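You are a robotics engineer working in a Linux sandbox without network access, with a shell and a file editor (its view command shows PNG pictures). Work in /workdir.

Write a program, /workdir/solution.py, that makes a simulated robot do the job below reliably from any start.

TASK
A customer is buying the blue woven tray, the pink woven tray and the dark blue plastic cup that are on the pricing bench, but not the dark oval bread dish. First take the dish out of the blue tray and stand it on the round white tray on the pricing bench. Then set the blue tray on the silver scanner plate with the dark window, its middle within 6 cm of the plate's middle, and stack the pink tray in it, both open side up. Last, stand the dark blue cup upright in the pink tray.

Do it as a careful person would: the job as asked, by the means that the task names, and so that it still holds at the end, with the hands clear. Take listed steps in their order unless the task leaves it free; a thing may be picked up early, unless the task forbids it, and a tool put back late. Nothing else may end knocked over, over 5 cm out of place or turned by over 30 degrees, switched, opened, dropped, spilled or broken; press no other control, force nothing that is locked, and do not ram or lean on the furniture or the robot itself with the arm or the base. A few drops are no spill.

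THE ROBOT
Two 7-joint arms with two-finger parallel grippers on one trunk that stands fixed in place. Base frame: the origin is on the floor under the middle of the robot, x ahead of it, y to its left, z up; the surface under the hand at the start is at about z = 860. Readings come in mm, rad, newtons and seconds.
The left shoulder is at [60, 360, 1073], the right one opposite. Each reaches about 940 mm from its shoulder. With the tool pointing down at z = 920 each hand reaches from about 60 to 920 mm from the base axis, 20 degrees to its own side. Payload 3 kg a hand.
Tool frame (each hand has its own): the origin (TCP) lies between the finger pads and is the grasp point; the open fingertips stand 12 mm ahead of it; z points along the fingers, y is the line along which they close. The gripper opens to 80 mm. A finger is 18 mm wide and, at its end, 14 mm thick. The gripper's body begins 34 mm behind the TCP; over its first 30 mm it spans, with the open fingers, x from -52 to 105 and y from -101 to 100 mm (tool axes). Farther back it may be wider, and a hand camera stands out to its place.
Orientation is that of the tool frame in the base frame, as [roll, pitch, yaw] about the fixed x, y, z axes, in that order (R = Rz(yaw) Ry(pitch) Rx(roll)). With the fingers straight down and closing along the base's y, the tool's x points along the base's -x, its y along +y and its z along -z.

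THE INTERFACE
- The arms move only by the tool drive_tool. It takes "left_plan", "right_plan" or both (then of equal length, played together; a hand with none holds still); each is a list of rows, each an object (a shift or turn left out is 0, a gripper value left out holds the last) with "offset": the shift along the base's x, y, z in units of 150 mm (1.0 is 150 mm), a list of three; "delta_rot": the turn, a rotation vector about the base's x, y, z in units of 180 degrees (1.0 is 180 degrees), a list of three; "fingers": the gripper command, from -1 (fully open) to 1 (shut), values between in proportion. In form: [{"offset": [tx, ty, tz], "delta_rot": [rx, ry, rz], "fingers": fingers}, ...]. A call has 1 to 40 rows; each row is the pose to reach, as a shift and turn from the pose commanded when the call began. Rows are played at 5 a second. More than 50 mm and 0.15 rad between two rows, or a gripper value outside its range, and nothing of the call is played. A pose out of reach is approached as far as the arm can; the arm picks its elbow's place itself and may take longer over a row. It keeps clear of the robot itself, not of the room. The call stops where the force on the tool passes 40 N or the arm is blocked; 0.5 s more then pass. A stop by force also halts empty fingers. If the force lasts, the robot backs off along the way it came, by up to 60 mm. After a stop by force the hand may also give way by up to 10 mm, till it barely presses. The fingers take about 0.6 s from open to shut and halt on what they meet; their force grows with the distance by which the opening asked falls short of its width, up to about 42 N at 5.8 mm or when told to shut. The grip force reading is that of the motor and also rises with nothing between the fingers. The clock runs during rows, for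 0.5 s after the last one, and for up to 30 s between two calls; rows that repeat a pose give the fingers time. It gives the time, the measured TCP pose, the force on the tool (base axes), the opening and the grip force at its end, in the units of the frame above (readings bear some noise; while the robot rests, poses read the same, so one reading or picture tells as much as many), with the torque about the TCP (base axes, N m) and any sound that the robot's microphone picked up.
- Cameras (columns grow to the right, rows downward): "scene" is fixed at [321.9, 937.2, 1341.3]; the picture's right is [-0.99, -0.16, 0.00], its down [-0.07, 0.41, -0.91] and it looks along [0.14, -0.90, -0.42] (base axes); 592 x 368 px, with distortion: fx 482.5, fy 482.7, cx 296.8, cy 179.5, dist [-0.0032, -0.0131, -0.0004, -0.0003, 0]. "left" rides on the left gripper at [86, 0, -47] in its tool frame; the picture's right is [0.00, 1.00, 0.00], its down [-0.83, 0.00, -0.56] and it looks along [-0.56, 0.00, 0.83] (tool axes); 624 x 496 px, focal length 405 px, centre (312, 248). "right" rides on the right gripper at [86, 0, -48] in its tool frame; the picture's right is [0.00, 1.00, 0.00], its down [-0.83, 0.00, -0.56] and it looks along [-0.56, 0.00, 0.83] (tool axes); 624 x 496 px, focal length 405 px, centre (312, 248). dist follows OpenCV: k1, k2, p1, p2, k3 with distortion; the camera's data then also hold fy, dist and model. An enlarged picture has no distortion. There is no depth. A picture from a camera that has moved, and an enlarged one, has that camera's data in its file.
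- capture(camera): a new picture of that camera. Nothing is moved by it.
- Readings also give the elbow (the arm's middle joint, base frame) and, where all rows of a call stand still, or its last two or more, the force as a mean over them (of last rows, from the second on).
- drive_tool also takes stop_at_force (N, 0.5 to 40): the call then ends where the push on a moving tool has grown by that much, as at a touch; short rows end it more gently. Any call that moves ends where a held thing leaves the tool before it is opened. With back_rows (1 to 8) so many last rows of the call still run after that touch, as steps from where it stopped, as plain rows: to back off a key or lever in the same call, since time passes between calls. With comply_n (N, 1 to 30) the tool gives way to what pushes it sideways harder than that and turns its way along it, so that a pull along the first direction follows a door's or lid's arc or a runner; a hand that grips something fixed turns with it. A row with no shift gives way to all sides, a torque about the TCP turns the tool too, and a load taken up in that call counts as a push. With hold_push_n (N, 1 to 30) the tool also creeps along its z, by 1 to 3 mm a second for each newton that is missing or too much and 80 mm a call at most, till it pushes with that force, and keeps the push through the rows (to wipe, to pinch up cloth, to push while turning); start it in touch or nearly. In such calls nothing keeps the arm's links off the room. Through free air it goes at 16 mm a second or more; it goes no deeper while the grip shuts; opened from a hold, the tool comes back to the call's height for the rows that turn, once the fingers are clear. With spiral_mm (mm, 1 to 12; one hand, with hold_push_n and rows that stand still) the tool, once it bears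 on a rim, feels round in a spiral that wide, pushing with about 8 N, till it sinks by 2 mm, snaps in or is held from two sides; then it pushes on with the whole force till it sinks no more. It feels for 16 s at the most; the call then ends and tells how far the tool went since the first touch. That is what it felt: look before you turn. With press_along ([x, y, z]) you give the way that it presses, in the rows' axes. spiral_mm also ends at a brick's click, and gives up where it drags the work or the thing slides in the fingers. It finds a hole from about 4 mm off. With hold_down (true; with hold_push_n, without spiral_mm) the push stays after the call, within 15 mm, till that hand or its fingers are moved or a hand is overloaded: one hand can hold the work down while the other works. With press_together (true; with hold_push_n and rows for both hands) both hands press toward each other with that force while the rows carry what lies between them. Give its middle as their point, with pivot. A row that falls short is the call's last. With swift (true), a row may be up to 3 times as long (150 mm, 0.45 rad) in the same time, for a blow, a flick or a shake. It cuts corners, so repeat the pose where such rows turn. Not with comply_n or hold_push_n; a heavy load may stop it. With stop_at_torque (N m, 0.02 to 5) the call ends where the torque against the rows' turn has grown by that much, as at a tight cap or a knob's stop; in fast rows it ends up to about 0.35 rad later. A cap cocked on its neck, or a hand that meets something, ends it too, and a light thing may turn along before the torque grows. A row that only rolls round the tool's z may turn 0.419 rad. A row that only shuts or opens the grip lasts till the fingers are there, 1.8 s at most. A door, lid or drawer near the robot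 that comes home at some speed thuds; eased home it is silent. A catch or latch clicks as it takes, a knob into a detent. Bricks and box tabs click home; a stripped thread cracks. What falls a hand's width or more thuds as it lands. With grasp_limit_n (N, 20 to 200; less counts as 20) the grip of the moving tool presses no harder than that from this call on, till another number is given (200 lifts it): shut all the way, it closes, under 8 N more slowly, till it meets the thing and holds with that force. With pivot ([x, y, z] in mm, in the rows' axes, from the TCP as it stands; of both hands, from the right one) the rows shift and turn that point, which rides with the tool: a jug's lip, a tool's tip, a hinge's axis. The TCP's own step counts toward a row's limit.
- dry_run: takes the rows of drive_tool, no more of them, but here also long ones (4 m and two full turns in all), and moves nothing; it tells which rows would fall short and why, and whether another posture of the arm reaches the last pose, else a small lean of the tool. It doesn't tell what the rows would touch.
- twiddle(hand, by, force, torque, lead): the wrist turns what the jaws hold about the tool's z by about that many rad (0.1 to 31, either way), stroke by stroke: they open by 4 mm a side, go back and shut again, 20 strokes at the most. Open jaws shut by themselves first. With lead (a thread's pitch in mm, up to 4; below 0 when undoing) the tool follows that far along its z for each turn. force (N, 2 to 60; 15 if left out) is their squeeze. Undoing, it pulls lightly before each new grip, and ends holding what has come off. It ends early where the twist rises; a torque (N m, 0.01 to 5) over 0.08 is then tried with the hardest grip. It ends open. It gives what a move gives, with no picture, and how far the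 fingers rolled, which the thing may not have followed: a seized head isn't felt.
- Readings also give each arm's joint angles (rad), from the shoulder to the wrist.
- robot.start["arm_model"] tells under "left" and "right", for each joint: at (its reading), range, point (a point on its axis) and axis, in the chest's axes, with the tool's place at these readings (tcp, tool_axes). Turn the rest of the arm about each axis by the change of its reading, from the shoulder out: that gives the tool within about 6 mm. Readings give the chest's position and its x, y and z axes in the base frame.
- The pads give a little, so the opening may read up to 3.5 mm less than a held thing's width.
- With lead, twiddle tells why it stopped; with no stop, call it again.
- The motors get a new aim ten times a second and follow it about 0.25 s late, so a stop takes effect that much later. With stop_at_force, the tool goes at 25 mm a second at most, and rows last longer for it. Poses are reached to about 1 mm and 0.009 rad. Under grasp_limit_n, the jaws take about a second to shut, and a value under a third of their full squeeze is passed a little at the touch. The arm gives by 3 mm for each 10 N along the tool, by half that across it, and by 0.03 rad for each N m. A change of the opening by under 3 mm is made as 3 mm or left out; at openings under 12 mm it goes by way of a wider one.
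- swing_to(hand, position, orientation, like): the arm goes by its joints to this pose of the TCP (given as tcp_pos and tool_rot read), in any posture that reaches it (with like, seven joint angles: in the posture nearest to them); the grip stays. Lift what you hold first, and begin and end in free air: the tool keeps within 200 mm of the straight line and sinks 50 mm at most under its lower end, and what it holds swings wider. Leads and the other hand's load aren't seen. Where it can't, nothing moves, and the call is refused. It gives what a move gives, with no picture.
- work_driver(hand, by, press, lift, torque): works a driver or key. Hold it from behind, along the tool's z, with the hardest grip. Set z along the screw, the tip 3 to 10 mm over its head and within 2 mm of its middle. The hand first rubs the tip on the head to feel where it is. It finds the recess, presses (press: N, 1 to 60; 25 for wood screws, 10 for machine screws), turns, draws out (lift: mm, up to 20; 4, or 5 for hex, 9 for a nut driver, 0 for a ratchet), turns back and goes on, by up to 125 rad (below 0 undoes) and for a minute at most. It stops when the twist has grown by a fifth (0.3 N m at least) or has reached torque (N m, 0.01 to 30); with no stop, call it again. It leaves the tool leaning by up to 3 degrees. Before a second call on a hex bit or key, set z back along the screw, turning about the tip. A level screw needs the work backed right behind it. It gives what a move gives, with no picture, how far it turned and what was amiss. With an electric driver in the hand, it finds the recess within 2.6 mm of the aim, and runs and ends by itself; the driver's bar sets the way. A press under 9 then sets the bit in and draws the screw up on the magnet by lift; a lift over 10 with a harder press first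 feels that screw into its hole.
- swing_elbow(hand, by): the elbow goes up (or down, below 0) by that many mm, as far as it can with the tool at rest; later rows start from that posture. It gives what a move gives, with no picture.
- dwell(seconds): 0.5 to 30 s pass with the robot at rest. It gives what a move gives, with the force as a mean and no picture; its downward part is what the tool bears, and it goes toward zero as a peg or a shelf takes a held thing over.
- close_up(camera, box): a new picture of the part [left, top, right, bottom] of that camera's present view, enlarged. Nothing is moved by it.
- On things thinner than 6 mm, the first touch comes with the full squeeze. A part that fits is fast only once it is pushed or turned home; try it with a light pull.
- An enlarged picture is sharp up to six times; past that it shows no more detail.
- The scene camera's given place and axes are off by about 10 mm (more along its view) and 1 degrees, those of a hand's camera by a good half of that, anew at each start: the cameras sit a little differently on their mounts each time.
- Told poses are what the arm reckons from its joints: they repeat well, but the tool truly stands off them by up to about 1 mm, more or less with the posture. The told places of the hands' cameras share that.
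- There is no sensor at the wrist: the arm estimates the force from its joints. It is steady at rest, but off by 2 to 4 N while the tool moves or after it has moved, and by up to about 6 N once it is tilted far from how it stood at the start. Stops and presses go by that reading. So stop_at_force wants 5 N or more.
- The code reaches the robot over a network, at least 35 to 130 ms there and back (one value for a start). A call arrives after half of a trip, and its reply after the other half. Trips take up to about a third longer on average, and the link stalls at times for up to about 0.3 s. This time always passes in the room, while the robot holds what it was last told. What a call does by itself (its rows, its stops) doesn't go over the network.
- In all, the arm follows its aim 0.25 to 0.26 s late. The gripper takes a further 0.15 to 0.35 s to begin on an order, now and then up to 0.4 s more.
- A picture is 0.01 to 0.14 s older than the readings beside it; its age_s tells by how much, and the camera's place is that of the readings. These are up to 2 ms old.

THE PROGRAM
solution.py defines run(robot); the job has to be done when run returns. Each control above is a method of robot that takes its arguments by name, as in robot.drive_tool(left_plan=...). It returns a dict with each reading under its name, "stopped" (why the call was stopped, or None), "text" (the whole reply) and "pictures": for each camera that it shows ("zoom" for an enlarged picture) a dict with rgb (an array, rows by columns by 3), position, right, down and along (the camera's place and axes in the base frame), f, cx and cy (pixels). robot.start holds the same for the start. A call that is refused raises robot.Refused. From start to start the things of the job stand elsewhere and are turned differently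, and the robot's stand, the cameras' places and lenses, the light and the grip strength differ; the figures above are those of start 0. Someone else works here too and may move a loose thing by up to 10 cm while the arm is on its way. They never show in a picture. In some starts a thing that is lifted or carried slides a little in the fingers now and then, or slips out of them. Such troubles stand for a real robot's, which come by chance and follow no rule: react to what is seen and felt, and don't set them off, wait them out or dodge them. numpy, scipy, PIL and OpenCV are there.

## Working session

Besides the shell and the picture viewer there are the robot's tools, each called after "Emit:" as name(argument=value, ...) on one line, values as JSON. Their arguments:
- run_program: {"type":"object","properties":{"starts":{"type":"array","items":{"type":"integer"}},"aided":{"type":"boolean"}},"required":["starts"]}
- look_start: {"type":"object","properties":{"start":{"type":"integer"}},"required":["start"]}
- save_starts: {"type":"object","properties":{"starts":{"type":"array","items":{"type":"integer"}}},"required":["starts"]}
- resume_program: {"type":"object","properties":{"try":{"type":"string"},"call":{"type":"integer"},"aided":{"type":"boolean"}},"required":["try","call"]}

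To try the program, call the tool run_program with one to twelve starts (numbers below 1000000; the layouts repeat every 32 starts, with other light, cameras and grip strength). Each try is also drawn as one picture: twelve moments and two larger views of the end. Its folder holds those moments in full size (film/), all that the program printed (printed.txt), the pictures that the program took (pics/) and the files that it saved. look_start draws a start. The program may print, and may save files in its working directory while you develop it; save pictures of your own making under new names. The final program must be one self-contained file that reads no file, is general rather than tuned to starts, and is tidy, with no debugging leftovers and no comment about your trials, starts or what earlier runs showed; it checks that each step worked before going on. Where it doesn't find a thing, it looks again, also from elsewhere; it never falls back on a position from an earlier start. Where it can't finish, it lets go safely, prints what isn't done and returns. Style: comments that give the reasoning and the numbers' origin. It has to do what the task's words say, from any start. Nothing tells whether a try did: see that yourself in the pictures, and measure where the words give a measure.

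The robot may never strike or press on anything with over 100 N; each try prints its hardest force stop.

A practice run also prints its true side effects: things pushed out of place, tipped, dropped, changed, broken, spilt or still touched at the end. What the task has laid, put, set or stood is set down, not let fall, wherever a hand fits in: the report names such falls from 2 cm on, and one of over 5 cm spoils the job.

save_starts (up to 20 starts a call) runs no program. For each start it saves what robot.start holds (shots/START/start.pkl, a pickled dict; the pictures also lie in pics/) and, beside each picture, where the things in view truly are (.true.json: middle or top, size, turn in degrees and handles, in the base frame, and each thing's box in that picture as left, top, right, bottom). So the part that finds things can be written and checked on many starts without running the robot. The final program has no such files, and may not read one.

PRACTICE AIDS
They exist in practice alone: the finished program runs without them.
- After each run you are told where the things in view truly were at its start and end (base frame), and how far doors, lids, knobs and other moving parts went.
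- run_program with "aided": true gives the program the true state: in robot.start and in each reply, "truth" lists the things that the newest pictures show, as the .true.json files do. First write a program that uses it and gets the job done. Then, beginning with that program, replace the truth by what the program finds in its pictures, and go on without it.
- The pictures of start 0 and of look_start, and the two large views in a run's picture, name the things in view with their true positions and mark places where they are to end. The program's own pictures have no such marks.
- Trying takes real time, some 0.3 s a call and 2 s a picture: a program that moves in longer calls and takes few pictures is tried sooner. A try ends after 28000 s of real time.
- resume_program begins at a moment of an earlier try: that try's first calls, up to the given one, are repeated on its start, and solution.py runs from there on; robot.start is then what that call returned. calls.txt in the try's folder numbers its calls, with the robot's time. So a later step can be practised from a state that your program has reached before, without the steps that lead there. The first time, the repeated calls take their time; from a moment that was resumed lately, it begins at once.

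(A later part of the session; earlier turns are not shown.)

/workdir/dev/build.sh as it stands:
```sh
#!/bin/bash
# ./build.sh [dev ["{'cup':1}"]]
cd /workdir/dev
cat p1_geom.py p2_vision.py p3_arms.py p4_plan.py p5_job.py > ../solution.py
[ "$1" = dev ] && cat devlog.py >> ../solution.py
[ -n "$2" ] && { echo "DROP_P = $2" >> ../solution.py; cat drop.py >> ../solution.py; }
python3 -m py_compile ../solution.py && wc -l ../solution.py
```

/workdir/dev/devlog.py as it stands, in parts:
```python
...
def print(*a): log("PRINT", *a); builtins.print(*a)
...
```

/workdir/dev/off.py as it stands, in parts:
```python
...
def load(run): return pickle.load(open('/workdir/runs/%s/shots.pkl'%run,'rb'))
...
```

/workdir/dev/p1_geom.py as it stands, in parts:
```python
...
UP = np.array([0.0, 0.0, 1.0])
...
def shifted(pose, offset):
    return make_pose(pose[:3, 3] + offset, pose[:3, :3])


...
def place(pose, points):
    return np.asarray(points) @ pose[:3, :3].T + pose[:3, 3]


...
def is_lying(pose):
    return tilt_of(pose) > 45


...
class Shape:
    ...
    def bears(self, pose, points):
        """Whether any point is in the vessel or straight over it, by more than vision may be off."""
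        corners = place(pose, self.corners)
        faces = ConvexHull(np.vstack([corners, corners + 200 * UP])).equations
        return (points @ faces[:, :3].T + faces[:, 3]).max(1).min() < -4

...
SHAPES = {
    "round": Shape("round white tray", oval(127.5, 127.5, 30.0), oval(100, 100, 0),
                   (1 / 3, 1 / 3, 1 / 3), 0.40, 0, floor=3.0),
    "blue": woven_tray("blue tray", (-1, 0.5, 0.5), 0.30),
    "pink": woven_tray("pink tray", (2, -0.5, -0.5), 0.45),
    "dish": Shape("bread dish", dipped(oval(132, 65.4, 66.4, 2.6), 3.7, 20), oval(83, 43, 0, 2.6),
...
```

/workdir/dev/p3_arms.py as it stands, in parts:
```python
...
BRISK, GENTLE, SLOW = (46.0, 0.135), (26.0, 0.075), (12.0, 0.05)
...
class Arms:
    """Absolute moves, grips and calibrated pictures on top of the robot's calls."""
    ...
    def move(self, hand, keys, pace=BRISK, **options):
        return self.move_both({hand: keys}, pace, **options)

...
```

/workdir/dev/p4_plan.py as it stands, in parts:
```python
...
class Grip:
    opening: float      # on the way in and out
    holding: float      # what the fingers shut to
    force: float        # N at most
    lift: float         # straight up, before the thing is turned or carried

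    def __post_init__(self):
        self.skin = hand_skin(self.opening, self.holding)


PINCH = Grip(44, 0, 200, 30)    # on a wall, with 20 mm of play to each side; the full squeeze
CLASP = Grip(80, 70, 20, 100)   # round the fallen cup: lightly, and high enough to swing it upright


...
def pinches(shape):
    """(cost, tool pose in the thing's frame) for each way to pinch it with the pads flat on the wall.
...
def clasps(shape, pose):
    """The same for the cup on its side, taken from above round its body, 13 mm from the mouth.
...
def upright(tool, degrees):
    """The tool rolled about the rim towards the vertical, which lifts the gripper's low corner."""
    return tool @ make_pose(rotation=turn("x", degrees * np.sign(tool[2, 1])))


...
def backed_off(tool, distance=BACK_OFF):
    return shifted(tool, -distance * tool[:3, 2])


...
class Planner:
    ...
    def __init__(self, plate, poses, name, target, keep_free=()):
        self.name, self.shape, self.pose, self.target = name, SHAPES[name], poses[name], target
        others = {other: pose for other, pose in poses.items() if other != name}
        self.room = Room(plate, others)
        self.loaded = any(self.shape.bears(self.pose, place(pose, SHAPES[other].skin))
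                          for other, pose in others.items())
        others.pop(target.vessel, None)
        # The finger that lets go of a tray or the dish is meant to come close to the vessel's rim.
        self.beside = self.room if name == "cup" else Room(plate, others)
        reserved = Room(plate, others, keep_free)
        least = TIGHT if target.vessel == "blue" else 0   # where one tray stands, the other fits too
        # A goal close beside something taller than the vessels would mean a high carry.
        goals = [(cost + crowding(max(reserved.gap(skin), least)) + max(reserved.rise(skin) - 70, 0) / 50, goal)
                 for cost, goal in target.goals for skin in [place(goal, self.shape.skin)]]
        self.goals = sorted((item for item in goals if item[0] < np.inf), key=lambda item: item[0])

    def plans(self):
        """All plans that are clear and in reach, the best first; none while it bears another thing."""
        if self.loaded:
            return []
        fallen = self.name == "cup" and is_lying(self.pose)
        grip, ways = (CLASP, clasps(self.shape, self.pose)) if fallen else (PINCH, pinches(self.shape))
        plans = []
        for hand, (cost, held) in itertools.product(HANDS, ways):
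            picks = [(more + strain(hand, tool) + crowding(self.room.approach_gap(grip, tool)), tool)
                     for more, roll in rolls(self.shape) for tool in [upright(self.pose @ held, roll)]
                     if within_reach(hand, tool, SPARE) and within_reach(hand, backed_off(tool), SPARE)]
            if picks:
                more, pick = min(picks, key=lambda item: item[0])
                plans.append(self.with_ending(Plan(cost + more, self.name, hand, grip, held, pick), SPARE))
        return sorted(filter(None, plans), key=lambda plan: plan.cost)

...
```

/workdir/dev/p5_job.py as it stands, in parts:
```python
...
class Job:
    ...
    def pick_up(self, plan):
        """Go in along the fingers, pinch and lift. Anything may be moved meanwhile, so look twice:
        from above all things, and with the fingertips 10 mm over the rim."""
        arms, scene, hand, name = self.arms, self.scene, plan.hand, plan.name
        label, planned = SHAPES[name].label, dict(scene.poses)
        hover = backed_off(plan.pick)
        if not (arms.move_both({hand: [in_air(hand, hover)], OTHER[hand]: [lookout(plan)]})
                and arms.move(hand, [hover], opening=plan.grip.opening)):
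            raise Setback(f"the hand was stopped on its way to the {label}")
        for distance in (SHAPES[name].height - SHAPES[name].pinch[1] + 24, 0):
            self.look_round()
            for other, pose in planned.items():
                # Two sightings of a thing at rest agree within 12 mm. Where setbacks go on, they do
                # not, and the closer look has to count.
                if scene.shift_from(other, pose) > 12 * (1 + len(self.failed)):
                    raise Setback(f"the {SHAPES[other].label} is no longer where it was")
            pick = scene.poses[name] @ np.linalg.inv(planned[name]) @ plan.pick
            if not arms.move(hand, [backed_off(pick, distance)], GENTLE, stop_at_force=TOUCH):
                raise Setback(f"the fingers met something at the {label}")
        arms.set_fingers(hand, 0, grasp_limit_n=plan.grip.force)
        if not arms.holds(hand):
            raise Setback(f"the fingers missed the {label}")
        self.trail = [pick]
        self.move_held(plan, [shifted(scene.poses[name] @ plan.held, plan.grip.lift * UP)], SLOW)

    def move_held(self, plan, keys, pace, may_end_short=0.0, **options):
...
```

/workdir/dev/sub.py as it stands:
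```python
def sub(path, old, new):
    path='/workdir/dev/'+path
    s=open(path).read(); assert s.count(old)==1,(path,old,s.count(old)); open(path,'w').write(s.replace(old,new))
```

```bash
cd /workdir/dev; python3 - <<'E'
from sub import sub
sub('p4_plan.py','''    lift: float         # straight up, before the thing is turned or carried
''','''    draw: float         # the thing is first drawn back along the fingers,
    lift: float         # then lifted straight up, and only then turned or carried
''')
sub('p4_plan.py','''PINCH = Grip(44, 0, 200, 30)    # on a wall, with 20 mm of play to each side; the full squeeze
CLASP = Grip(80, 70, 20, 100)   # round the fallen cup: lightly, and high enough to swing it upright
''','''# On a wall, with 20 mm of play to each side and the full squeeze.
PINCH = Grip(opening=44, holding=0, force=200, draw=0, lift=30)
# Round a fallen cup: lightly, out from under any rim it has rolled to, high enough to swing it upright.
CLASP = Grip(opening=80, holding=70, force=20, draw=40, lift=70)
''')
sub('p4_plan.py','''        self.loaded = any(self.shape.bears(self.pose, place(pose, SHAPES[other].skin))
                          for other, pose in others.items())
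''','''        self.fallen_cup = name == "cup" and is_lying(self.pose)
        self.loaded = any(self.shape.bears(self.pose, place(pose, SHAPES[other].skin))
                          for other, pose in others.items())
''')
sub('p4_plan.py','''        if self.loaded:
            return []
        fallen = self.name == "cup" and is_lying(self.pose)
        grip, ways = (CLASP, clasps(self.shape, self.pose)) if fallen else (PINCH, pinches(self.shape))
''','''        if self.loaded and not self.fallen_cup:
            return []
        grip, ways = (CLASP, clasps(self.shape, self.pose)) if self.fallen_cup else (PINCH, pinches(self.shape))
''')
sub('p5_job.py','''        self.move_held(plan, [shifted(scene.poses[name] @ plan.held, plan.grip.lift * UP)], SLOW)
''','''        drawn = backed_off(scene.poses[name] @ plan.held, plan.grip.draw)
        self.move_held(plan, [drawn] * (plan.grip.draw > 0) + [shifted(drawn, plan.grip.lift * UP)], SLOW)
''')
E
./build.sh dev
```

```text
1493 ../solution.py
```

Emit:
run_program(starts=[200,201,202,203,204,205,206,207,208,209,210,211], aided=true)

```text
start 200: the program ran to its end; ended at 185 s after 145 calls; force stops 0; side effects: none; picture: runs/021_start200/film.png
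truly, at the start (base frame, mm): bread dish middle [550.0, -410.0, 898.0], turned 0.0 degrees; round tray middle [400.0, -100.0, 876.0], turned -90.0 degrees; woven tray middle [550.0, -410.0, 891.0], turned -90.0 degrees; scanner plate top [710.0, -100.0, 862.0], turned -90.0 degrees; woven tray middle [585.0, 401.0, 891.0], turned -99.0 degrees; plastic cup middle [351.0, 141.0, 910.0], turned -56.0 degrees; new tray top [585.0, 401.0, 864.0], turned -99.0 degrees; print key middle [863.0, -428.0, 949.0], slid to -0.0 (shut 0.0, open 3.0)
truly, at the end (base frame, mm): bread dish middle [384.0, -98.0, 897.0], turned 90.0 degrees; round tray middle [400.0, -100.0, 876.0], turned -90.0 degrees; woven tray middle [711.0, -99.0, 894.0], turned 0.0 degrees; scanner plate top [710.0, -100.0, 862.0], turned -90.0 degrees; woven tray middle [712.0, -99.0, 899.0], turned -180.0 degrees; plastic cup middle [712.0, -100.0, 922.0], turned -58.0 degrees; new tray top [712.0, -99.0, 872.0], turned -180.0 degrees
truly, parts that move: print key slides from 0 (shut) to 3 (open) mm: -0 at the start, -0 to -0 on the way, -0 at the end; barcode scanner trigger turns from 0 (shut) to 12 (open) degrees: -0 at the start, -0 to -0 on the way, -0 at the end; price checker switch turns from -12 (shut) to 12 (open) degrees: 12 at the start, 12 to 12 on the way, 12 at the end; printer lid turns from 0 (shut) to 95 (open) degrees: -0 at the start, -0 to -0 on the way, -0 at the end; clear key slides from 0 (shut) to 3 (open) mm: -0 at the start, -0 to -0 on the way, -0 at the end; second label chest drawer slides from 0 (shut) to 655 (open) mm: 0 at the start, 0 to 0 on the way, 0 at the end
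All done.

start 201: the program ran to its end; ended at 196 s after 143 calls; force stops 0; side effects: none; picture: runs/021_start201/film.png
truly, at the start (base frame, mm): bread dish middle [600.0, -410.0, 898.0], turned 0.0 degrees; round tray middle [490.0, 0.0, 876.0], turned 80.0 degrees; woven tray middle [600.0, -410.0, 891.0], turned -90.0 degrees; scanner plate top [760.0, -100.0, 862.0], turned -90.0 degrees; woven tray middle [637.0, 388.0, 891.0], turned -6.0 degrees; plastic cup middle [383.0, 305.0, 910.0], turned 22.0 degrees; new tray top [637.0, 388.0, 864.0], turned -6.0 degrees; barcode scanner trigger middle [1006.0, 75.0, 985.0], turned to -0.0 degrees (shut 0.0, open 12.0); barcode scanner middle [1040.0, 75.0, 956.0], turned -90.0 degrees
truly, at the end (base frame, mm): bread dish middle [468.0, 0.0, 897.0], turned 90.0 degrees; round tray middle [490.0, 0.0, 876.0], turned 80.0 degrees; woven tray middle [791.0, -99.0, 893.0], turned 0.0 degrees; scanner plate top [760.0, -100.0, 862.0], turned -90.0 degrees; woven tray middle [791.0, -100.0, 898.0], turned 0.0 degrees; plastic cup middle [740.0, -55.0, 921.0], turned 52.0 degrees; new tray top [791.0, -100.0, 871.0], turned 0.0 degrees
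truly, parts that move: barcode scanner trigger turns from 0 (shut) to 12 (open) degrees: -0 at the start, -0 to -0 on the way, -0 at the end; price checker switch turns from -12 (shut) to 12 (open) degrees: 12 at the start, 12 to 12 on the way, 12 at the end; clear key slides from 0 (shut) to 3 (open) mm: -0 at the start, -0 to -0 on the way, -0 at the end; print key slides from 0 (shut) to 3 (open) mm: -0 at the start, -0 to -0 on the way, -0 at the end; printer lid turns from 0 (shut) to 95 (open) degrees: -0 at the start, -0 to -0 on the way, -0 at the end
All done.

start 202: the program ran to its end; ended at 199 s after 146 calls; force stops 0; side effects: none; picture: runs/021_start202/film.png
truly, at the start (base frame, mm): bread dish middle [550.0, -410.0, 898.0], turned 0.0 degrees; round tray middle [365.0, -74.0, 876.0], turned 6.0 degrees; woven tray middle [550.0, -410.0, 891.0], turned -90.0 degrees; scanner plate top [710.0, -100.0, 862.0], turned -90.0 degrees; woven tray middle [666.0, 352.0, 891.0], turned 14.0 degrees; plastic cup middle [354.0, 263.0, 910.0], turned 139.0 degrees; new tray top [666.0, 352.0, 864.0], turned 14.0 degrees; print key middle [863.0, -428.0, 949.0], slid to -0.0 (shut 0.0, open 3.0); barcode scanner trigger middle [956.0, 75.0, 985.0], turned to -0.0 degrees (shut 0.0, open 12.0); ticket printer middle [915.0, -390.0, 902.0], turned -90.0 degrees; printer lid middle [966.0, -390.0, 958.0], turned to -0.0 degrees (shut 0.0, open 95.0); barcode scanner middle [990.0, 75.0, 956.0], turned -90.0 degrees
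truly, at the end (base frame, mm): bread dish middle [361.0, -73.0, 897.0], turned 90.0 degrees; round tray middle [365.0, -74.0, 876.0], turned 6.0 degrees; woven tray middle [741.0, -99.0, 894.0], turned 0.0 degrees; scanner plate top [710.0, -100.0, 862.0], turned -90.0 degrees; woven tray middle [741.0, -99.0, 898.0], turned 0.0 degrees; plastic cup middle [717.0, -100.0, 921.0], turned -164.0 degrees; new tray top [741.0, -99.0, 871.0], turned 0.0 degrees
truly, parts that move: print key slides from 0 (shut) to 3 (open) mm: -0 at the start, -0 to -0 on the way, -0 at the end; barcode scanner trigger turns from 0 (shut) to 12 (open) degrees: -0 at the start, -0 to -0 on the way, -0 at the end; printer lid turns from 0 (shut) to 95 (open) degrees: -0 at the start, -0 to -0 on the way, -0 at the end; price checker switch turns from -12 (shut) to 12 (open) degrees: 12 at the start, 12 to 12 on the way, 12 at the end; clear key slides from 0 (shut) to 3 (open) mm: -0 at the start, -0 to -0 on the way, -0 at the end; left stock cupboard door turns from 0 (shut) to 108 (open) degrees: 0 at the start, 0 to 0 on the way, 0 at the end; top label chest drawer slides from 0 (shut) to 655 (open) mm: 0 at the start, 0 to 0 on the way, 0 at the end; second label chest drawer slides from 0 (shut) to 655 (open) mm: 0 at the start, 0 to 0 on the way, 0 at the end
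All done.

start 203: the program ran to its end; ended at 226 s after 167 calls; force stops 0; side effects: none; picture: runs/021_start203/film.png
truly, at the start (base frame, mm): bread dish middle [550.0, -410.0, 898.0], turned 0.0 degrees; round tray middle [396.0, -44.0, 876.0], turned -79.0 degrees; woven tray middle [550.0, -410.0, 891.0], turned -90.0 degrees; scanner plate top [710.0, -100.0, 862.0], turned -90.0 degrees; woven tray middle [697.0, 382.0, 891.0], turned -163.0 degrees; plastic cup middle [370.0, 240.0, 910.0], turned -79.0 degrees; new tray top [697.0, 382.0, 864.0], turned -163.0 degrees; print key middle [863.0, -428.0, 949.0], slid to -0.0 (shut 0.0, open 3.0); barcode scanner trigger middle [956.0, 75.0, 985.0], turned to -0.0 degrees (shut 0.0, open 12.0); barcode scanner middle [990.0, 75.0, 956.0], turned -90.0 degrees; ticket printer middle [915.0, -390.0, 902.0], turned -90.0 degrees; lid middle [1005.0, 250.0, 1027.0], turned -80.0 degrees; printer lid middle [966.0, -390.0, 958.0], turned to -0.0 degrees (shut 0.0, open 95.0)
truly, at the end (base frame, mm): bread dish middle [384.0, -44.0, 897.0], turned 90.0 degrees; round tray middle [396.0, -44.0, 876.0], turned -79.0 degrees; woven tray middle [712.0, -100.0, 893.0], turned 0.0 degrees; scanner plate top [710.0, -100.0, 862.0], turned -90.0 degrees; woven tray middle [713.0, -100.0, 899.0], turned 180.0 degrees; plastic cup middle [714.0, -99.0, 922.0], turned -50.0 degrees; new tray top [714.0, -101.0, 872.0], turned 180.0 degrees
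truly, parts that move: print key slides from 0 (shut) to 3 (open) mm: -0 at the start, -0 to -0 on the way, -0 at the end; barcode scanner trigger turns from 0 (shut) to 12 (open) degrees: -0 at the start, -0 to -0 on the way, -0 at the end; printer lid turns from 0 (shut) to 95 (open) degrees: -0 at the start, -0 to -0 on the way, -0 at the end; price checker switch turns from -12 (shut) to 12 (open) degrees: 12 at the start, 12 to 12 on the way, 12 at the end; clear key slides from 0 (shut) to 3 (open) mm: -0 at the start, -0 to -0 on the way, -0 at the end; top label chest drawer slides from 0 (shut) to 655 (open) mm: 0 at the start, 0 to 0 on the way, 0 at the end; second label chest drawer slides from 0 (shut) to 655 (open) mm: 0 at the start, 0 to 0 on the way, 0 at the end
Setback: the dark blue cup was held up on its way.
All done.

start 204: the program ran to its end; ended at 196 s after 149 calls; force stops 0; side effects: none; picture: runs/021_start204/film.png
truly, at the start (base frame, mm): bread dish middle [500.0, -460.0, 898.0], turned 0.0 degrees; round tray middle [350.0, -150.0, 876.0], turned -90.0 degrees; woven tray middle [500.0, -460.0, 891.0], turned -90.0 degrees; scanner plate top [660.0, -150.0, 862.0], turned -90.0 degrees; woven tray middle [542.0, 423.0, 891.0], turned 113.0 degrees; plastic cup middle [306.0, 139.0, 910.0], turned 131.0 degrees; new tray top [542.0, 423.0, 864.0], turned 113.0 degrees; print key middle [813.0, -478.0, 949.0], slid to -0.0 (shut 0.0, open 3.0); ticket printer middle [865.0, -440.0, 902.0], turned -90.0 degrees; printer lid middle [916.0, -440.0, 958.0], turned to -0.0 degrees (shut 0.0, open 95.0); label roll middle [904.0, -440.0, 910.0], turned -90.0 degrees
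truly, at the end (base frame, mm): bread dish middle [333.0, -149.0, 897.0], turned 90.0 degrees; round tray middle [350.0, -150.0, 876.0], turned -90.0 degrees; woven tray middle [677.0, -150.0, 894.0], turned 0.0 degrees; scanner plate top [660.0, -150.0, 862.0], turned -90.0 degrees; woven tray middle [677.0, -150.0, 898.0], turned 0.0 degrees; plastic cup middle [677.0, -149.0, 921.0], turned 132.0 degrees; new tray top [677.0, -150.0, 871.0], turned 0.0 degrees
truly, parts that move: print key slides from 0 (shut) to 3 (open) mm: -0 at the start, -0 to -0 on the way, -0 at the end; printer lid turns from 0 (shut) to 95 (open) degrees: -0 at the start, -0 to -0 on the way, -0 at the end; barcode scanner trigger turns from 0 (shut) to 12 (open) degrees: -0 at the start, -0 to -0 on the way, -0 at the end; price checker switch turns from -12 (shut) to 12 (open) degrees: 12 at the start, 12 to 12 on the way, 12 at the end; clear key slides from 0 (shut) to 3 (open) mm: -0 at the start, -0 to -0 on the way, -0 at the end; second label chest drawer slides from 0 (shut) to 655 (open) mm: 0 at the start, 0 to 0 on the way, 0 at the end; third label chest drawer slides from 0 (shut) to 655 (open) mm: 0 at the start, 0 to 0 on the way, 0 at the end
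All done.

start 205: the program ran to its end; ended at 200 s after 150 calls; force stops 0; side effects: none; picture: runs/021_start205/film.png
truly, at the start (base frame, mm): bread dish middle [500.0, -410.0, 898.0], turned 0.0 degrees; round tray middle [423.0, -101.0, 877.0], turned 75.0 degrees; woven tray middle [500.0, -410.0, 891.0], turned -90.0 degrees; scanner plate top [660.0, -100.0, 862.0], turned -90.0 degrees; woven tray middle [482.0, 441.0, 891.0], turned 114.0 degrees; plastic cup middle [286.0, 147.0, 910.0], turned 59.0 degrees; lid middle [955.0, 250.0, 1027.0], turned -80.0 degrees; barcode scanner trigger middle [906.0, 75.0, 985.0], turned to -0.0 degrees (shut 0.0, open 12.0); barcode scanner middle [940.0, 75.0, 956.0], turned -90.0 degrees; glass storage jar middle [955.0, 250.0, 942.0], turned -80.0 degrees; print key middle [813.0, -428.0, 949.0], slid to -0.0 (shut 0.0, open 3.0)
truly, at the end (base frame, mm): bread dish middle [401.0, -100.0, 898.0], turned 90.0 degrees; round tray middle [423.0, -101.0, 877.0], turned 75.0 degrees; woven tray middle [689.0, -98.0, 894.0], turned -173.0 degrees; scanner plate top [660.0, -100.0, 862.0], turned -90.0 degrees; woven tray middle [688.0, -98.0, 899.0], turned 7.0 degrees; plastic cup middle [688.0, -98.0, 922.0], turned 68.0 degrees; new tray top [688.0, -98.0, 872.0], turned 7.0 degrees
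truly, parts that move: barcode scanner trigger turns from 0 (shut) to 12 (open) degrees: -0 at the start, -0 to -0 on the way, -0 at the end; print key slides from 0 (shut) to 3 (open) mm: -0 at the start, -0 to -0 on the way, -0 at the end; price checker switch turns from -12 (shut) to 12 (open) degrees: 12 at the start, 12 to 12 on the way, 12 at the end; clear key slides from 0 (shut) to 3 (open) mm: -0 at the start, -0 to -0 on the way, -0 at the end; printer lid turns from 0 (shut) to 95 (open) degrees: -0 at the start, -0 to -0 on the way, -0 at the end; cleaning cabinet drawer slides from 0 (shut) to 655 (open) mm: 0 at the start, 0 to 0 on the way, 0 at the end; top label chest drawer slides from 0 (shut) to 655 (open) mm: 0 at the start, 0 to 0 on the way, 0 at the end; second label chest drawer slides from 0 (shut) to 655 (open) mm: 0 at the start, 0 to 0 on the way, 0 at the end
All done.

start 206: the program ran to its end; ended at 207 s after 146 calls; force stops 0; side effects: none; picture: runs/021_start206/film.png
truly, at the start (base frame, mm): bread dish middle [600.0, -360.0, 898.0], turned 0.0 degrees; round tray middle [486.0, -70.0, 876.0], turned 93.0 degrees; woven tray middle [600.0, -360.0, 891.0], turned -90.0 degrees; scanner plate top [760.0, -50.0, 862.0], turned -90.0 degrees; woven tray middle [668.0, 473.0, 891.0], turned 159.0 degrees; plastic cup middle [379.0, 432.0, 910.0], turned 41.0 degrees; new tray top [668.0, 473.0, 864.0], turned 159.0 degrees
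truly, at the end (base frame, mm): bread dish middle [464.0, -68.0, 897.0], turned 90.0 degrees; round tray middle [486.0, -70.0, 876.0], turned 93.0 degrees; woven tray middle [793.0, -51.0, 894.0], turned 180.0 degrees; scanner plate top [760.0, -50.0, 862.0], turned -90.0 degrees; woven tray middle [793.0, -51.0, 898.0], turned 180.0 degrees; plastic cup middle [767.0, -7.0, 921.0], turned 72.0 degrees; new tray top [793.0, -51.0, 871.0], turned 180.0 degrees
truly, parts that move: barcode scanner trigger turns from 0 (shut) to 12 (open) degrees: -0 at the start, -0 to -0 on the way, -0 at the end; price checker switch turns from -12 (shut) to 12 (open) degrees: 12 at the start, 12 to 12 on the way, 12 at the end; print key slides from 0 (shut) to 3 (open) mm: -0 at the start, -0 to -0 on the way, -0 at the end; printer lid turns from 0 (shut) to 95 (open) degrees: -0 at the start, -0 to -0 on the way, -0 at the end; clear key slides from 0 (shut) to 3 (open) mm: -0 at the start, -0 to -0 on the way, -0 at the end; second label chest drawer slides from 0 (shut) to 655 (open) mm: 0 at the start, 0 to 0 on the way, 0 at the end
All done.

start 207: the program ran to its end; ended at 196 s after 143 calls; force stops 0; side effects: none; picture: runs/021_start207/film.png
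truly, at the start (base frame, mm): bread dish middle [550.0, -460.0, 898.0], turned 0.0 degrees; round tray middle [468.0, -119.0, 877.0], turned -18.0 degrees; woven tray middle [550.0, -460.0, 891.0], turned -90.0 degrees; scanner plate top [710.0, -150.0, 862.0], turned -90.0 degrees; woven tray middle [619.0, 345.0, 891.0], turned -171.0 degrees; plastic cup middle [310.0, 200.0, 910.0], turned 84.0 degrees; new tray top [619.0, 345.0, 864.0], turned -171.0 degrees; print key middle [863.0, -478.0, 949.0], slid to -0.0 (shut 0.0, open 3.0); barcode scanner trigger middle [956.0, 25.0, 985.0], turned to -0.0 degrees (shut 0.0, open 12.0); barcode scanner middle [990.0, 25.0, 956.0], turned -90.0 degrees; lid middle [1005.0, 200.0, 1027.0], turned -80.0 degrees; ticket printer middle [915.0, -440.0, 902.0], turned -90.0 degrees; printer lid middle [966.0, -440.0, 958.0], turned to -0.0 degrees (shut 0.0, open 95.0); glass storage jar middle [1005.0, 200.0, 942.0], turned -80.0 degrees; label roll middle [954.0, -440.0, 910.0], turned -90.0 degrees
truly, at the end (base frame, mm): bread dish middle [447.0, -117.0, 898.0], turned 90.0 degrees; round tray middle [468.0, -119.0, 877.0], turned -18.0 degrees; woven tray middle [757.0, -149.0, 893.0], turned -173.0 degrees; scanner plate top [710.0, -150.0, 862.0], turned -90.0 degrees; woven tray middle [757.0, -149.0, 898.0], turned -173.0 degrees; plastic cup middle [755.0, -147.0, 921.0], turned 90.0 degrees; new tray top [757.0, -149.0, 871.0], turned -173.0 degrees
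truly, parts that move: print key slides from 0 (shut) to 3 (open) mm: -0 at the start, -0 to -0 on the way, -0 at the end; barcode scanner trigger turns from 0 (shut) to 12 (open) degrees: -0 at the start, -0 to -0 on the way, -0 at the end; printer lid turns from 0 (shut) to 95 (open) degrees: -0 at the start, -0 to -0 on the way, -0 at the end; price checker switch turns from -12 (shut) to 12 (open) degrees: 12 at the start, 12 to 12 on the way, 12 at the end; clear key slides from 0 (shut) to 3 (open) mm: -0 at the start, -0 to -0 on the way, -0 at the end; top label chest drawer slides from 0 (shut) to 655 (open) mm: 0 at the start, 0 to 0 on the way, 0 at the end; second label chest drawer slides from 0 (shut) to 655 (open) mm: 0 at the start, 0 to 0 on the way, 0 at the end
All done.

start 208: the program ran to its end; ended at 193 s after 144 calls; force stops 0; side effects: none; picture: runs/021_start208/film.png
truly, at the start (base frame, mm): bread dish middle [550.0, -360.0, 898.0], turned 0.0 degrees; round tray middle [400.0, -50.0, 876.0], turned -90.0 degrees; woven tray middle [550.0, -360.0, 891.0], turned -90.0 degrees; scanner plate top [710.0, -50.0, 862.0], turned -90.0 degrees; woven tray middle [695.0, 464.0, 891.0], turned 23.0 degrees; plastic cup middle [361.0, 335.0, 910.0], turned 135.0 degrees; new tray top [695.0, 464.0, 864.0], turned 23.0 degrees; top label chest drawer middle [594.0, 467.0, 741.0], slid to 0.0 (shut 0.0, open 655.0)
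truly, at the end (base frame, mm): bread dish middle [384.0, -51.0, 897.0], turned 90.0 degrees; round tray middle [400.0, -50.0, 876.0], turned -90.0 degrees; woven tray middle [727.0, -49.0, 894.0], turned 0.0 degrees; scanner plate top [710.0, -50.0, 862.0], turned -90.0 degrees; woven tray middle [727.0, -49.0, 898.0], turned 0.0 degrees; plastic cup middle [725.0, -50.0, 921.0], turned 166.0 degrees; new tray top [727.0, -49.0, 871.0], turned 0.0 degrees
truly, parts that move: top label chest drawer slides from 0 (shut) to 655 (open) mm: 0 at the start, 0 to 0 on the way, 0 at the end; barcode scanner trigger turns from 0 (shut) to 12 (open) degrees: -0 at the start, -0 to -0 on the way, -0 at the end; price checker switch turns from -12 (shut) to 12 (open) degrees: 12 at the start, 12 to 12 on the way, 12 at the end; print key slides from 0 (shut) to 3 (open) mm: -0 at the start, -0 to -0 on the way, -0 at the end; printer lid turns from 0 (shut) to 95 (open) degrees: -0 at the start, -0 to -0 on the way, -0 at the end; clear key slides from 0 (shut) to 3 (open) mm: -0 at the start, -0 to -0 on the way, -0 at the end; second label chest drawer slides from 0 (shut) to 655 (open) mm: 0 at the start, 0 to 0 on the way, 0 at the end; third label chest drawer slides from 0 (shut) to 655 (open) mm: 0 at the start, 0 to 0 on the way, 0 at the end
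All done.

start 209: the program ran to its end; ended at 205 s after 150 calls; force stops 0; side effects: none; picture: runs/021_start209/film.png
truly, at the start (base frame, mm): bread dish middle [600.0, -360.0, 898.0], turned 0.0 degrees; round tray middle [440.0, 34.0, 876.0], turned 87.0 degrees; woven tray middle [600.0, -360.0, 891.0], turned -90.0 degrees; scanner plate top [760.0, -50.0, 862.0], turned -90.0 degrees; woven tray middle [709.0, 428.0, 891.0], turned 158.0 degrees; plastic cup middle [443.0, 375.0, 910.0], turned 81.0 degrees; new tray top [709.0, 428.0, 864.0], turned 158.0 degrees; top label chest drawer middle [644.0, 467.0, 741.0], slid to 0.0 (shut 0.0, open 655.0)
truly, at the end (base frame, mm): bread dish middle [429.0, 35.0, 897.0], turned 90.0 degrees; round tray middle [440.0, 34.0, 876.0], turned 87.0 degrees; woven tray middle [778.0, -50.0, 894.0], turned -165.0 degrees; scanner plate top [760.0, -50.0, 862.0], turned -90.0 degrees; woven tray middle [778.0, -49.0, 898.0], turned -165.0 degrees; plastic cup middle [765.0, -6.0, 921.0], turned 96.0 degrees; new tray top [778.0, -49.0, 871.0], turned -165.0 degrees
truly, parts that move: top label chest drawer slides from 0 (shut) to 655 (open) mm: 0 at the start, 0 to 0 on the way, 0 at the end; barcode scanner trigger turns from 0 (shut) to 12 (open) degrees: -0 at the start, -0 to -0 on the way, -0 at the end; price checker switch turns from -12 (shut) to 12 (open) degrees: 12 at the start, 12 to 12 on the way, 12 at the end; print key slides from 0 (shut) to 3 (open) mm: -0 at the start, -0 to -0 on the way, -0 at the end; printer lid turns from 0 (shut) to 95 (open) degrees: -0 at the start, -0 to -0 on the way, -0 at the end; clear key slides from 0 (shut) to 3 (open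) mm: -0 at the start, -0 to -0 on the way, -0 at the end; second label chest drawer slides from 0 (shut) to 655 (open) mm: 0 at the start, 0 to 0 on the way, 0 at the end
All done.

start 210: the program ran to its end; ended at 194 s after 147 calls; force stops 0; side effects: none; picture: runs/021_start210/film.png
truly, at the start (base frame, mm): bread dish middle [650.0, -310.0, 898.0], turned 0.0 degrees; round tray middle [467.0, 1.0, 876.0], turned -15.0 degrees; woven tray middle [650.0, -310.0, 891.0], turned -90.0 degrees; scanner plate top [810.0, 0.0, 862.0], turned -90.0 degrees; woven tray middle [785.0, 448.0, 891.0], turned -69.0 degrees; plastic cup middle [452.0, 370.0, 910.0], turned -116.0 degrees; new tray top [785.0, 448.0, 864.0], turned -69.0 degrees; print key middle [963.0, -328.0, 949.0], slid to -0.0 (shut 0.0, open 3.0)
truly, at the end (base frame, mm): bread dish middle [461.0, 2.0, 897.0], turned 90.0 degrees; round tray middle [467.0, 1.0, 876.0], turned -15.0 degrees; woven tray middle [796.0, 2.0, 894.0], turned 0.0 degrees; scanner plate top [810.0, 0.0, 862.0], turned -90.0 degrees; woven tray middle [796.0, 2.0, 898.0], turned 0.0 degrees; plastic cup middle [769.0, 2.0, 921.0], turned -117.0 degrees; new tray top [796.0, 2.0, 871.0], turned 0.0 degrees
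truly, parts that move: print key slides from 0 (shut) to 3 (open) mm: -0 at the start, -0 to -0 on the way, -0 at the end; barcode scanner trigger turns from 0 (shut) to 12 (open) degrees: -0 at the start, -0 to -0 on the way, -0 at the end; price checker switch turns from -12 (shut) to 12 (open) degrees: 12 at the start, 12 to 12 on the way, 12 at the end; printer lid turns from 0 (shut) to 95 (open) degrees: -0 at the start, -0 to -0 on the way, -0 at the end; clear key slides from 0 (shut) to 3 (open) mm: -0 at the start, -0 to -0 on the way, -0 at the end
All done.

start 211: the program ran to its end; ended at 212 s after 155 calls; force stops 0; side effects: none; picture: runs/021_start211/film.png
truly, at the start (base frame, mm): bread dish middle [550.0, -410.0, 898.0], turned 0.0 degrees; round tray middle [407.0, -117.0, 876.0], turned 95.0 degrees; woven tray middle [550.0, -410.0, 891.0], turned -90.0 degrees; scanner plate top [710.0, -100.0, 862.0], turned -90.0 degrees; woven tray middle [603.0, 447.0, 891.0], turned -145.0 degrees; plastic cup middle [294.0, 151.0, 910.0], turned -170.0 degrees; new tray top [603.0, 447.0, 864.0], turned -145.0 degrees; barcode scanner trigger middle [956.0, 75.0, 985.0], turned to -0.0 degrees (shut 0.0, open 12.0); barcode scanner middle [990.0, 75.0, 956.0], turned -90.0 degrees; lid middle [1005.0, 250.0, 1027.0], turned -80.0 degrees; glass storage jar middle [1005.0, 250.0, 942.0], turned -80.0 degrees
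truly, at the end (base frame, mm): bread dish middle [389.0, -116.0, 897.0], turned 90.0 degrees; round tray middle [407.0, -117.0, 876.0], turned 95.0 degrees; woven tray middle [726.0, -83.0, 894.0], turned -173.0 degrees; scanner plate top [710.0, -100.0, 862.0], turned -90.0 degrees; woven tray middle [726.0, -83.0, 898.0], turned -173.0 degrees; plastic cup middle [726.0, -83.0, 921.0], turned -165.0 degrees; new tray top [726.0, -83.0, 871.0], turned -173.0 degrees
truly, parts that move: barcode scanner trigger turns from 0 (shut) to 12 (open) degrees: -0 at the start, -0 to -0 on the way, -0 at the end; price checker switch turns from -12 (shut) to 12 (open) degrees: 12 at the start, 12 to 12 on the way, 12 at the end; clear key slides from 0 (shut) to 3 (open) mm: -0 at the start, -0 to -0 on the way, -0 at the end; print key slides from 0 (shut) to 3 (open) mm: -0 at the start, -0 to -0 on the way, -0 at the end; printer lid turns from 0 (shut) to 95 (open) degrees: -0 at the start, -0 to -0 on the way, -0 at the end; top label chest drawer slides from 0 (shut) to 655 (open) mm: 0 at the start, 0 to 0 on the way, 0 at the end; second label chest drawer slides from 0 (shut) to 655 (open) mm: 0 at the start, 0 to 0 on the way, 0 at the end
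Setback: the dark blue cup is no longer where it was.
All done.
```

```bash
cd /workdir/dev; cat > scan.py <<'E'
# anomalies in logs: python3 scan.py PREFIX...
import sys,glob,re,ast,math
for d in sorted(sum((glob.glob('/workdir/runs/%s*'%a) for a in sys.argv[1:]),[])):
    name='';out=[];fm={}
    for l in open(d+'/out.txt'):
        if l.startswith('PLAN'): name=l.split()[1]+('*' if 'ASIDE' in l else '')
        m=re.match(r'\s+#(\d+) t\S+ (\w) n\d+ (\[.*?\]) F (\[.*?\]) op (\S+) (\S+)(.*)',l)
        if m:
            F=math.hypot(*ast.literal_eval(m[4])); fm[name]=max(fm.get(name,0),F)
            if m[7].strip(): out.append('#%s %s %s'%(m[1],name,m[7].strip()[:110]))
        elif 'swing' in l or 'REFUSED' in l or 'Traceback' in l or 'LOST' in l: out.append(l.strip()[:120])
        m=re.match(r' grip (\w+) d \[(.*?)\] \[(.*?)\]',l)
        if m:
            a=[float(x) for x in m[2].split()]; b=[float(x) for x in m[3].split()]
            if math.hypot(*a)>5 or math.hypot(*b)>4: out.append('grip %s %s %s'%(m[1],a,b))
    print(d.split('/')[-1],' '.join('%s %.0f'%kv for kv in fm.items() if kv[0]))
    for o in out: print('    ',o)
E
python3 scan.py 021; grep -B14 "held up" ../runs/021_start203/out.txt | cut -c1-260
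```

```text
021_start200 dish 6 blue 6 pink 5 cup 5
021_start201 dish 7 blue 4 pink 4 cup 4
021_start202 dish 7 blue 4 pink 4 cup 3
021_start203 dish 7 blue 5 pink 4 cup 5
     #133 cup left hand out of reach, approached as far as the arm can: row 1 (row 1: joint 1 at its end (1 is at the should
     #134 cup left hand out of reach, approached as far as the arm can: row 2 (row 2: joint 1 at its end (1 is at the should
     #138 cup left hand out of reach, approached as far as the arm can: row 2 (row 2: joint 1 at its end (1 is at the should
     #142 swing left [0.342, 0.091, 0.04, 1.693, -0.005, 1.358, 0.384] None
021_start204 dish 8 blue 7 pink 4 cup 6
021_start205 dish 9 blue 5 pink 4 cup 6
     #82 swing right [0.07, -0.503, 0.079, 2.374, 0.038, 1.269, 0.126] None
021_start206 dish 8 blue 7 pink 5 cup 4
     #82 swing right [0.211, -0.335, 0.157, 2.201, 0.054, 1.272, 0.346] None
021_start207 dish 9 blue 5 pink 4 cup 4
021_start208 dish 6 blue 3 pink 4 cup 7
021_start209 dish 8 blue 7 pink 5 cup 3
     #115 swing left [0.244, -0.073, -0.12, 2.042, -0.01, 1.166, 0.126] None
021_start210 dish 5 blue 4 pink 4 cup 5
     #146 swing left [0.127, -0.028, -0.079, 1.897, 0.0, 1.276, 0.051] None
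021_start211 dish 7 blue 5 pink 5 cup 3
     #82 swing right [0.044, -0.387, 0.073, 2.108, 0.028, 1.412, 0.106] None
     see#120 round 407,-117,860 y-0 t0 [0.68 1.00] | pink 724,-82,867 y97 t0 [1.00 1.00] | dish 388,-115,863 y90 t0 [0.95 0.7
 see#126 round 396,-45,860 y0 t0 [0.81 0.94] | pink 712,-101,867 y90 t0 [1.00 0.93] | dish 384,-46,863 y90 t0 [1.00 0.74]
    true cup 370,241,889 y-79 t0
  #127 t171.3 l n5 [413.8, 234.9, 978.7] F [0.0, 0.2, -0.4] op 4.3 39.9 
  #128 t172.9 l n5 [463.7, 182.1, 978.4] F [1.7, 0.9, -0.6] op 4.3 39.7 
  #129 t174.7 l n6 [513.3, 129.4, 1026.7] F [-0.4, 0.1, -0.5] op 4.3 40.2 
  #130 t176.6 l n6 [563.9, 77.0, 1046.2] F [-0.6, -0.6, -0.3] op 4.3 40.5 
  #131 t178.1 l n5 [613.1, 23.3, 1045.6] F [-0.7, -0.6, 1.7] op 4.3 39.5 
  #132 t179.9 l n6 [663.7, -30.3, 988.3] F [-0.3, -0.3, 0.5] op 4.3 40.3 
  #133 t180.9 l n4 [670.5, -34.6, 989.5] F [0.2, 0.2, 1.0] op 4.3 39.8  left hand out of reach, approached as far as the arm can: row 1 (row 1: joint 1 at its end (1 is at the shoulder); short by 10.0 mm and 0.0 rad)
  #134 t181.9 l n31 [670.3, -35.0, 989.5] F [0.4, 0.3, 0.7] op 4.3 40.0  left hand out of reach, approached as far as the arm can: row 2 (row 2: joint 1 at its end (1 is at the shoulder); short by 10.0 mm and 0.0 rad)
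  #135 t184.5 l n5 [670.2, -35.1, 945.7] F [-0.9, -1.4, 4.5] op 4.3 40.1 
  #136 t186.1 l n3 [670.0, -35.2, 945.1] F [-0.8, -1.3, 1.3] op 44.3 0.1 
  #137 t187.5 l n4 [668.4, -28.1, 1014.7] F [-0.9, -0.2, 2.1] op 44.3 0.1 
  #138 t188.5 l n4 [668.9, -27.3, 1054.2] F [-0.8, 0.8, 2.0] op 44.3 0.0  left hand out of reach, approached as far as the arm can: row 2 (row 2: joint 1 at its end (1 is at the shoulder); short by 31.0 mm and 0.0 rad)
PRINT Setback: the dark blue cup was held up on its way.
```

```bash
cd /workdir/dev; python3 - <<'E'
import pickle,numpy as np
np.set_printoptions(precision=2,suppress=True,linewidth=200)
for run in ('021_start203','017_start30'):
    S=[s for s in pickle.load(open('/workdir/runs/%s/shots.pkl'%run,'rb')) if 'pic' in s and s['cam']=='left' and s['n']>75]
    print(run)
    for s in S: r=s['read']; print(s['n'],np.array(r['left_tcp_pos']),np.array(r['left_joint angles']),np.array(r['left_elbow']))
st=pickle.load(open('/workdir/shots/0/start.pkl','rb')); print([(j['range'],j['axis']) for j in st['arm_model']['left']['joints']] if 'joints' in st['arm_model']['left'] else st['arm_model']['left'])
E
tail -42 ../runs/021_start203/out.txt | grep -E "PLAN|#1[45]" | cut -c1-150 | head
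```

```text
021_start203
81 [ 457.3  300.3 1389.2] [ 0.33 -0.1  -0.18  1.29  0.04  2.25  0.16] [ 113.   358.2 1395. ]
86 [544.  334.9 971.3] [ 0.34 -0.14 -0.35  2.64 -0.75  0.26 -0.59] [  99.8  376.  1397.1]
89 [559.7 337.7 941.3] [ 0.32 -0.01 -0.35  2.59 -0.81  0.17 -0.53] [ 138.9  363.9 1390. ]
94 [574.7 343.  938.7] [ 0.29  0.03 -0.33  2.56 -0.75  0.15 -0.58] [ 152.2  360.  1386. ]
104 [ 584.  -100.  1045.6] [ 0.72  0.33  0.05  1.79 -0.51  0.75 -0.46] [ 193.1  237.1 1345.1]
112 [ 456.8  300.5 1389. ] [ 0.3  -0.1  -0.16  1.29  0.04  2.25  0.16] [ 112.   358.1 1394.9]
117 [ 376.6  280.1 1003.9] [ 1.05 -0.91 -0.88  2.81 -0.64  1.09 -2.59] [   7.   580.  1309.1]
120 [375.8 277.9 983.2] [ 1.06 -0.87 -0.92  2.84 -0.67  1.02 -2.58] [  14.   573.8 1314.9]
125 [375.8 273.4 964. ] [ 1.07 -0.81 -0.95  2.86 -0.69  0.94 -2.57] [  24.9  564.9 1324.9]
140 [ 457.4  299.9 1389.1] [ 1.8  -0.49 -1.12  1.27 -0.31  2.31  0.6 ] [ 159.  458. 1368.]
147 [ 549.2  196.9 1377.9] [ 0.3   0.02 -0.02  1.24  0.11  1.89 -0.62] [ 145.1  335.8 1387.2]
150 [ 549.1  196.8 1378. ] [ 0.3   0.02 -0.02  1.24  0.11  1.89 -0.62] [ 145.1  335.8 1387.2]
155 [ 549.1  196.8 1377.9] [ 0.3   0.02 -0.02  1.24  0.11  1.89 -0.62] [ 145.1  335.8 1387.2]
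158 [ 549.2  196.9 1377.9] [ 0.3   0.02 -0.02  1.24  0.11  1.89 -0.62] [ 145.1  335.8 1387.2]
166 [ 457.7  299.9 1388.8] [ 0.21 -0.09 -0.07  1.29  0.04  2.25  0.15] [ 113.   355.  1395.1]
017_start30
81 [ 458.   248.8 1389.5] [ 0.68 -0.07 -0.42  1.25  0.07  2.24  0.29] [ 122.9  353.1 1392.9]
86 [457.1 412.9 972.1] [ 0.92 -1.1  -1.36  2.79 -1.2   0.74 -1.58] [ -43.   626.  1232.8]
89 [468.7 405.2 941.6] [ 1.02 -1.02 -1.49  2.76 -1.3   0.64 -1.51] [  -9.   630.1 1244. ]
94 [482.9 396.3 939.3] [ 1.1  -1.   -1.51  2.72 -1.31  0.63 -1.47] [  12.8  632.1 1248.2]
110 [ 457.5  249.9 1389.1] [ 0.92 -0.08 -0.64  1.26  0.05  2.24  0.32] [ 124.  358. 1393.]
115 [726.  244.7 971.3] [ 0.59  0.94 -0.69  1.02  0.32  1.74  1.03] [ 332.   239.8 1207.8]
118 [712.6 252.5 941.2] [ 0.64  0.9  -0.69  1.19  0.31  1.62  1.02] [ 321.1  231.2 1220.8]
123 [699.4 260.6 938.2] [ 0.67  0.84 -0.7   1.31  0.29  1.56  1.01] [ 310.2  228.  1236.9]
140 [ 611.4 -147.8 1043.6] [ 1.15  0.53 -0.43  1.56 -0.19  0.77 -0.65] [ 184.   169.  1307.9]
148 [ 457.1  249.3 1388.9] [ 0.91 -0.09 -0.62  1.26  0.04  2.24  0.32] [ 122.9  358.  1394.1]
153 [ 544.8  334.8 1393.5] [ 1.04 -0.14 -0.99  1.32  0.17  1.88 -0.91] [ 120.1  395.  1391.8]
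159 [ 457.8  249.3 1388.8] [ 0.93 -0.09 -0.65  1.26  0.05  2.24  0.32] [ 123.1  359.  1393.2]
164 [ 546.4  288.1 1390.7] [ 1.03 -0.13 -0.89  1.34  0.14  1.84 -0.81] [ 120.  384. 1393.]
167 [ 546.3  287.9 1390.7] [ 1.03 -0.13 -0.89  1.34  0.14  1.84 -0.81] [ 120.  384. 1393.]
172 [ 546.3  287.8 1390.7] [ 1.03 -0.13 -0.89  1.34  0.14  1.84 -0.81] [ 120.  384. 1393.]
180 [ 546.4  287.8 1390.7] [ 1.03 -0.13 -0.89  1.34  0.14  1.84 -0.81] [ 120.  384. 1393.]
188 [ 457.7  249.1 1388.3] [ 0.94 -0.09 -0.65  1.26  0.05  2.24  0.32] [ 123.   358.9 1393.2]
{'at': [0.21799, 0.04224, 0.08988, 1.90852, -0.00401, 1.19101, 0.30945], 'range': [[-2.86234, 2.86234], [-1.72788, 1.72788], [-2.86234, 2.86234], [0.10472, 3.03687], [-2.86234, 2.86234], [-0.57596, 3.12414], [-3.64774, 2.07694]], 'point': [[60.0, 360.0, 0.0], [60.0, 360.0, 0.0], [73.0, 357.1, 315.7], [151.6, 332.1, 312.2], [520.5, 214.6, 246.5], [520.5, 214.6, 246.5], [604.4, 187.8, 139.5]], 'axis': [[0.0, 0.0, -1.0], [0.2162, 0.9763, 0.0], [-0.0412, 0.0091, -0.9991], [0.3029, 0.953, -0.0038], [-0.8847, 0.2826, 0.3707], [0.3043, 0.9526, -0.0001], [0.0, 0.0001, 1.0]], 'slides': [False, False, False, False, False, False, False], 'tcp': [604.4, 187.8, 39.5], 'tool_axes': [[-1.0, -0.0002, 0.0], [-0.0002, 1.0, -0.0001], [0.0, -0.0001, -1.0]]}
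  #142 swing left [0.342, 0.091, 0.04, 1.693, -0.005, 1.358, 0.384] None
 see#143 round 396,-44,860 y0 t0 [0.74 1.00] | pink 711,-100,867 y90 t0 [0.79 0.95] | dish 384,-44,863 y90 t0 [1.00 0.80] | cup 680,-67,871 y27 t0 [0.
PLAN cup right c1.3 pick (647.2 -59.8 945.0 y-102.7 t174.5) goal (711.4 -99.8 871.0 y30.0 t0.0) put (678.6 -94.0 943.0 y-100.0 t174.5) 
  #145 t203.3 r n12 [640.5, -58.3, 1119.8] F [-1.1, -1.1, -1.1] op 79.9 0.1 
  #146 t204.8 r n4 [641.0, -58.4, 1014.1] F [-1.3, -1.3, -0.4] op 43.9 0.0 
 see#148 round 395,-44,860 y0 t0 [0.71 1.00] | pink 714,-100,867 y90 t0 [0.49 1.00] | dish 384,-44,863 y90 t0 [1.00 0.89] | cup 679,-68,871 y27 t0 [0.
  #149 t206.6 r n2 [641.6, -59.6, 994.1] F [-1.4, -0.6, -0.9] op 43.9 0.1 
 see#151 round 396,-44,860 y0 t0 [0.72 1.00] | pink 714,-99,867 y90 t0 [0.49 1.00] | dish 384,-44,863 y90 t0 [1.00 0.90] | cup 679,-67,871 y27 t0 [0.8
  #152 t209.6 r n3 [646.0, -60.8, 945.1] F [-1.1, -1.3, 0.5] op 43.9 0.1 
  #153 t211.2 r n3 [646.3, -60.5, 945.5] F [-0.1, -0.9, 0.7] op 3.2 39.9 
```

```bash
cd /workdir/dev; sed -n '126,136p' ../runs/021_start203/calls.txt | cut -c1-150; cat p1_geom.py p2_vision.py p3_arms.py > ../solution.py; cat >> ../solution.py <<'E'

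def run(robot):
    a = Arms(robot); h = "left"
    def show(t): r = a.reading; print(t, r["time_s"], r[h+"_tcp_pos"], r[h+"_joint angles"], r[h+"_elbow"], r[h+"_opening"], r["stopped"])
    show("start")
    for k in range(3):
        a.reading = robot.swing_elbow(hand=h, by=100); show("elbow"); print(a.reading["text"][:200].split("\n")[0])
        a.move(h, [shifted(a.aim[h], (35, -38, 0))], GENTLE); show("move")
E
```

```text
126 169.1 s capture
127 171.3 s drive_tool
128 172.9 s drive_tool
129 174.7 s drive_tool
130 176.6 s drive_tool
131 178.1 s drive_tool
132 179.9 s drive_tool
133 180.9 s drive_tool
134 181.9 s drive_tool
135 184.5 s drive_tool
136 186.1 s drive_tool
```

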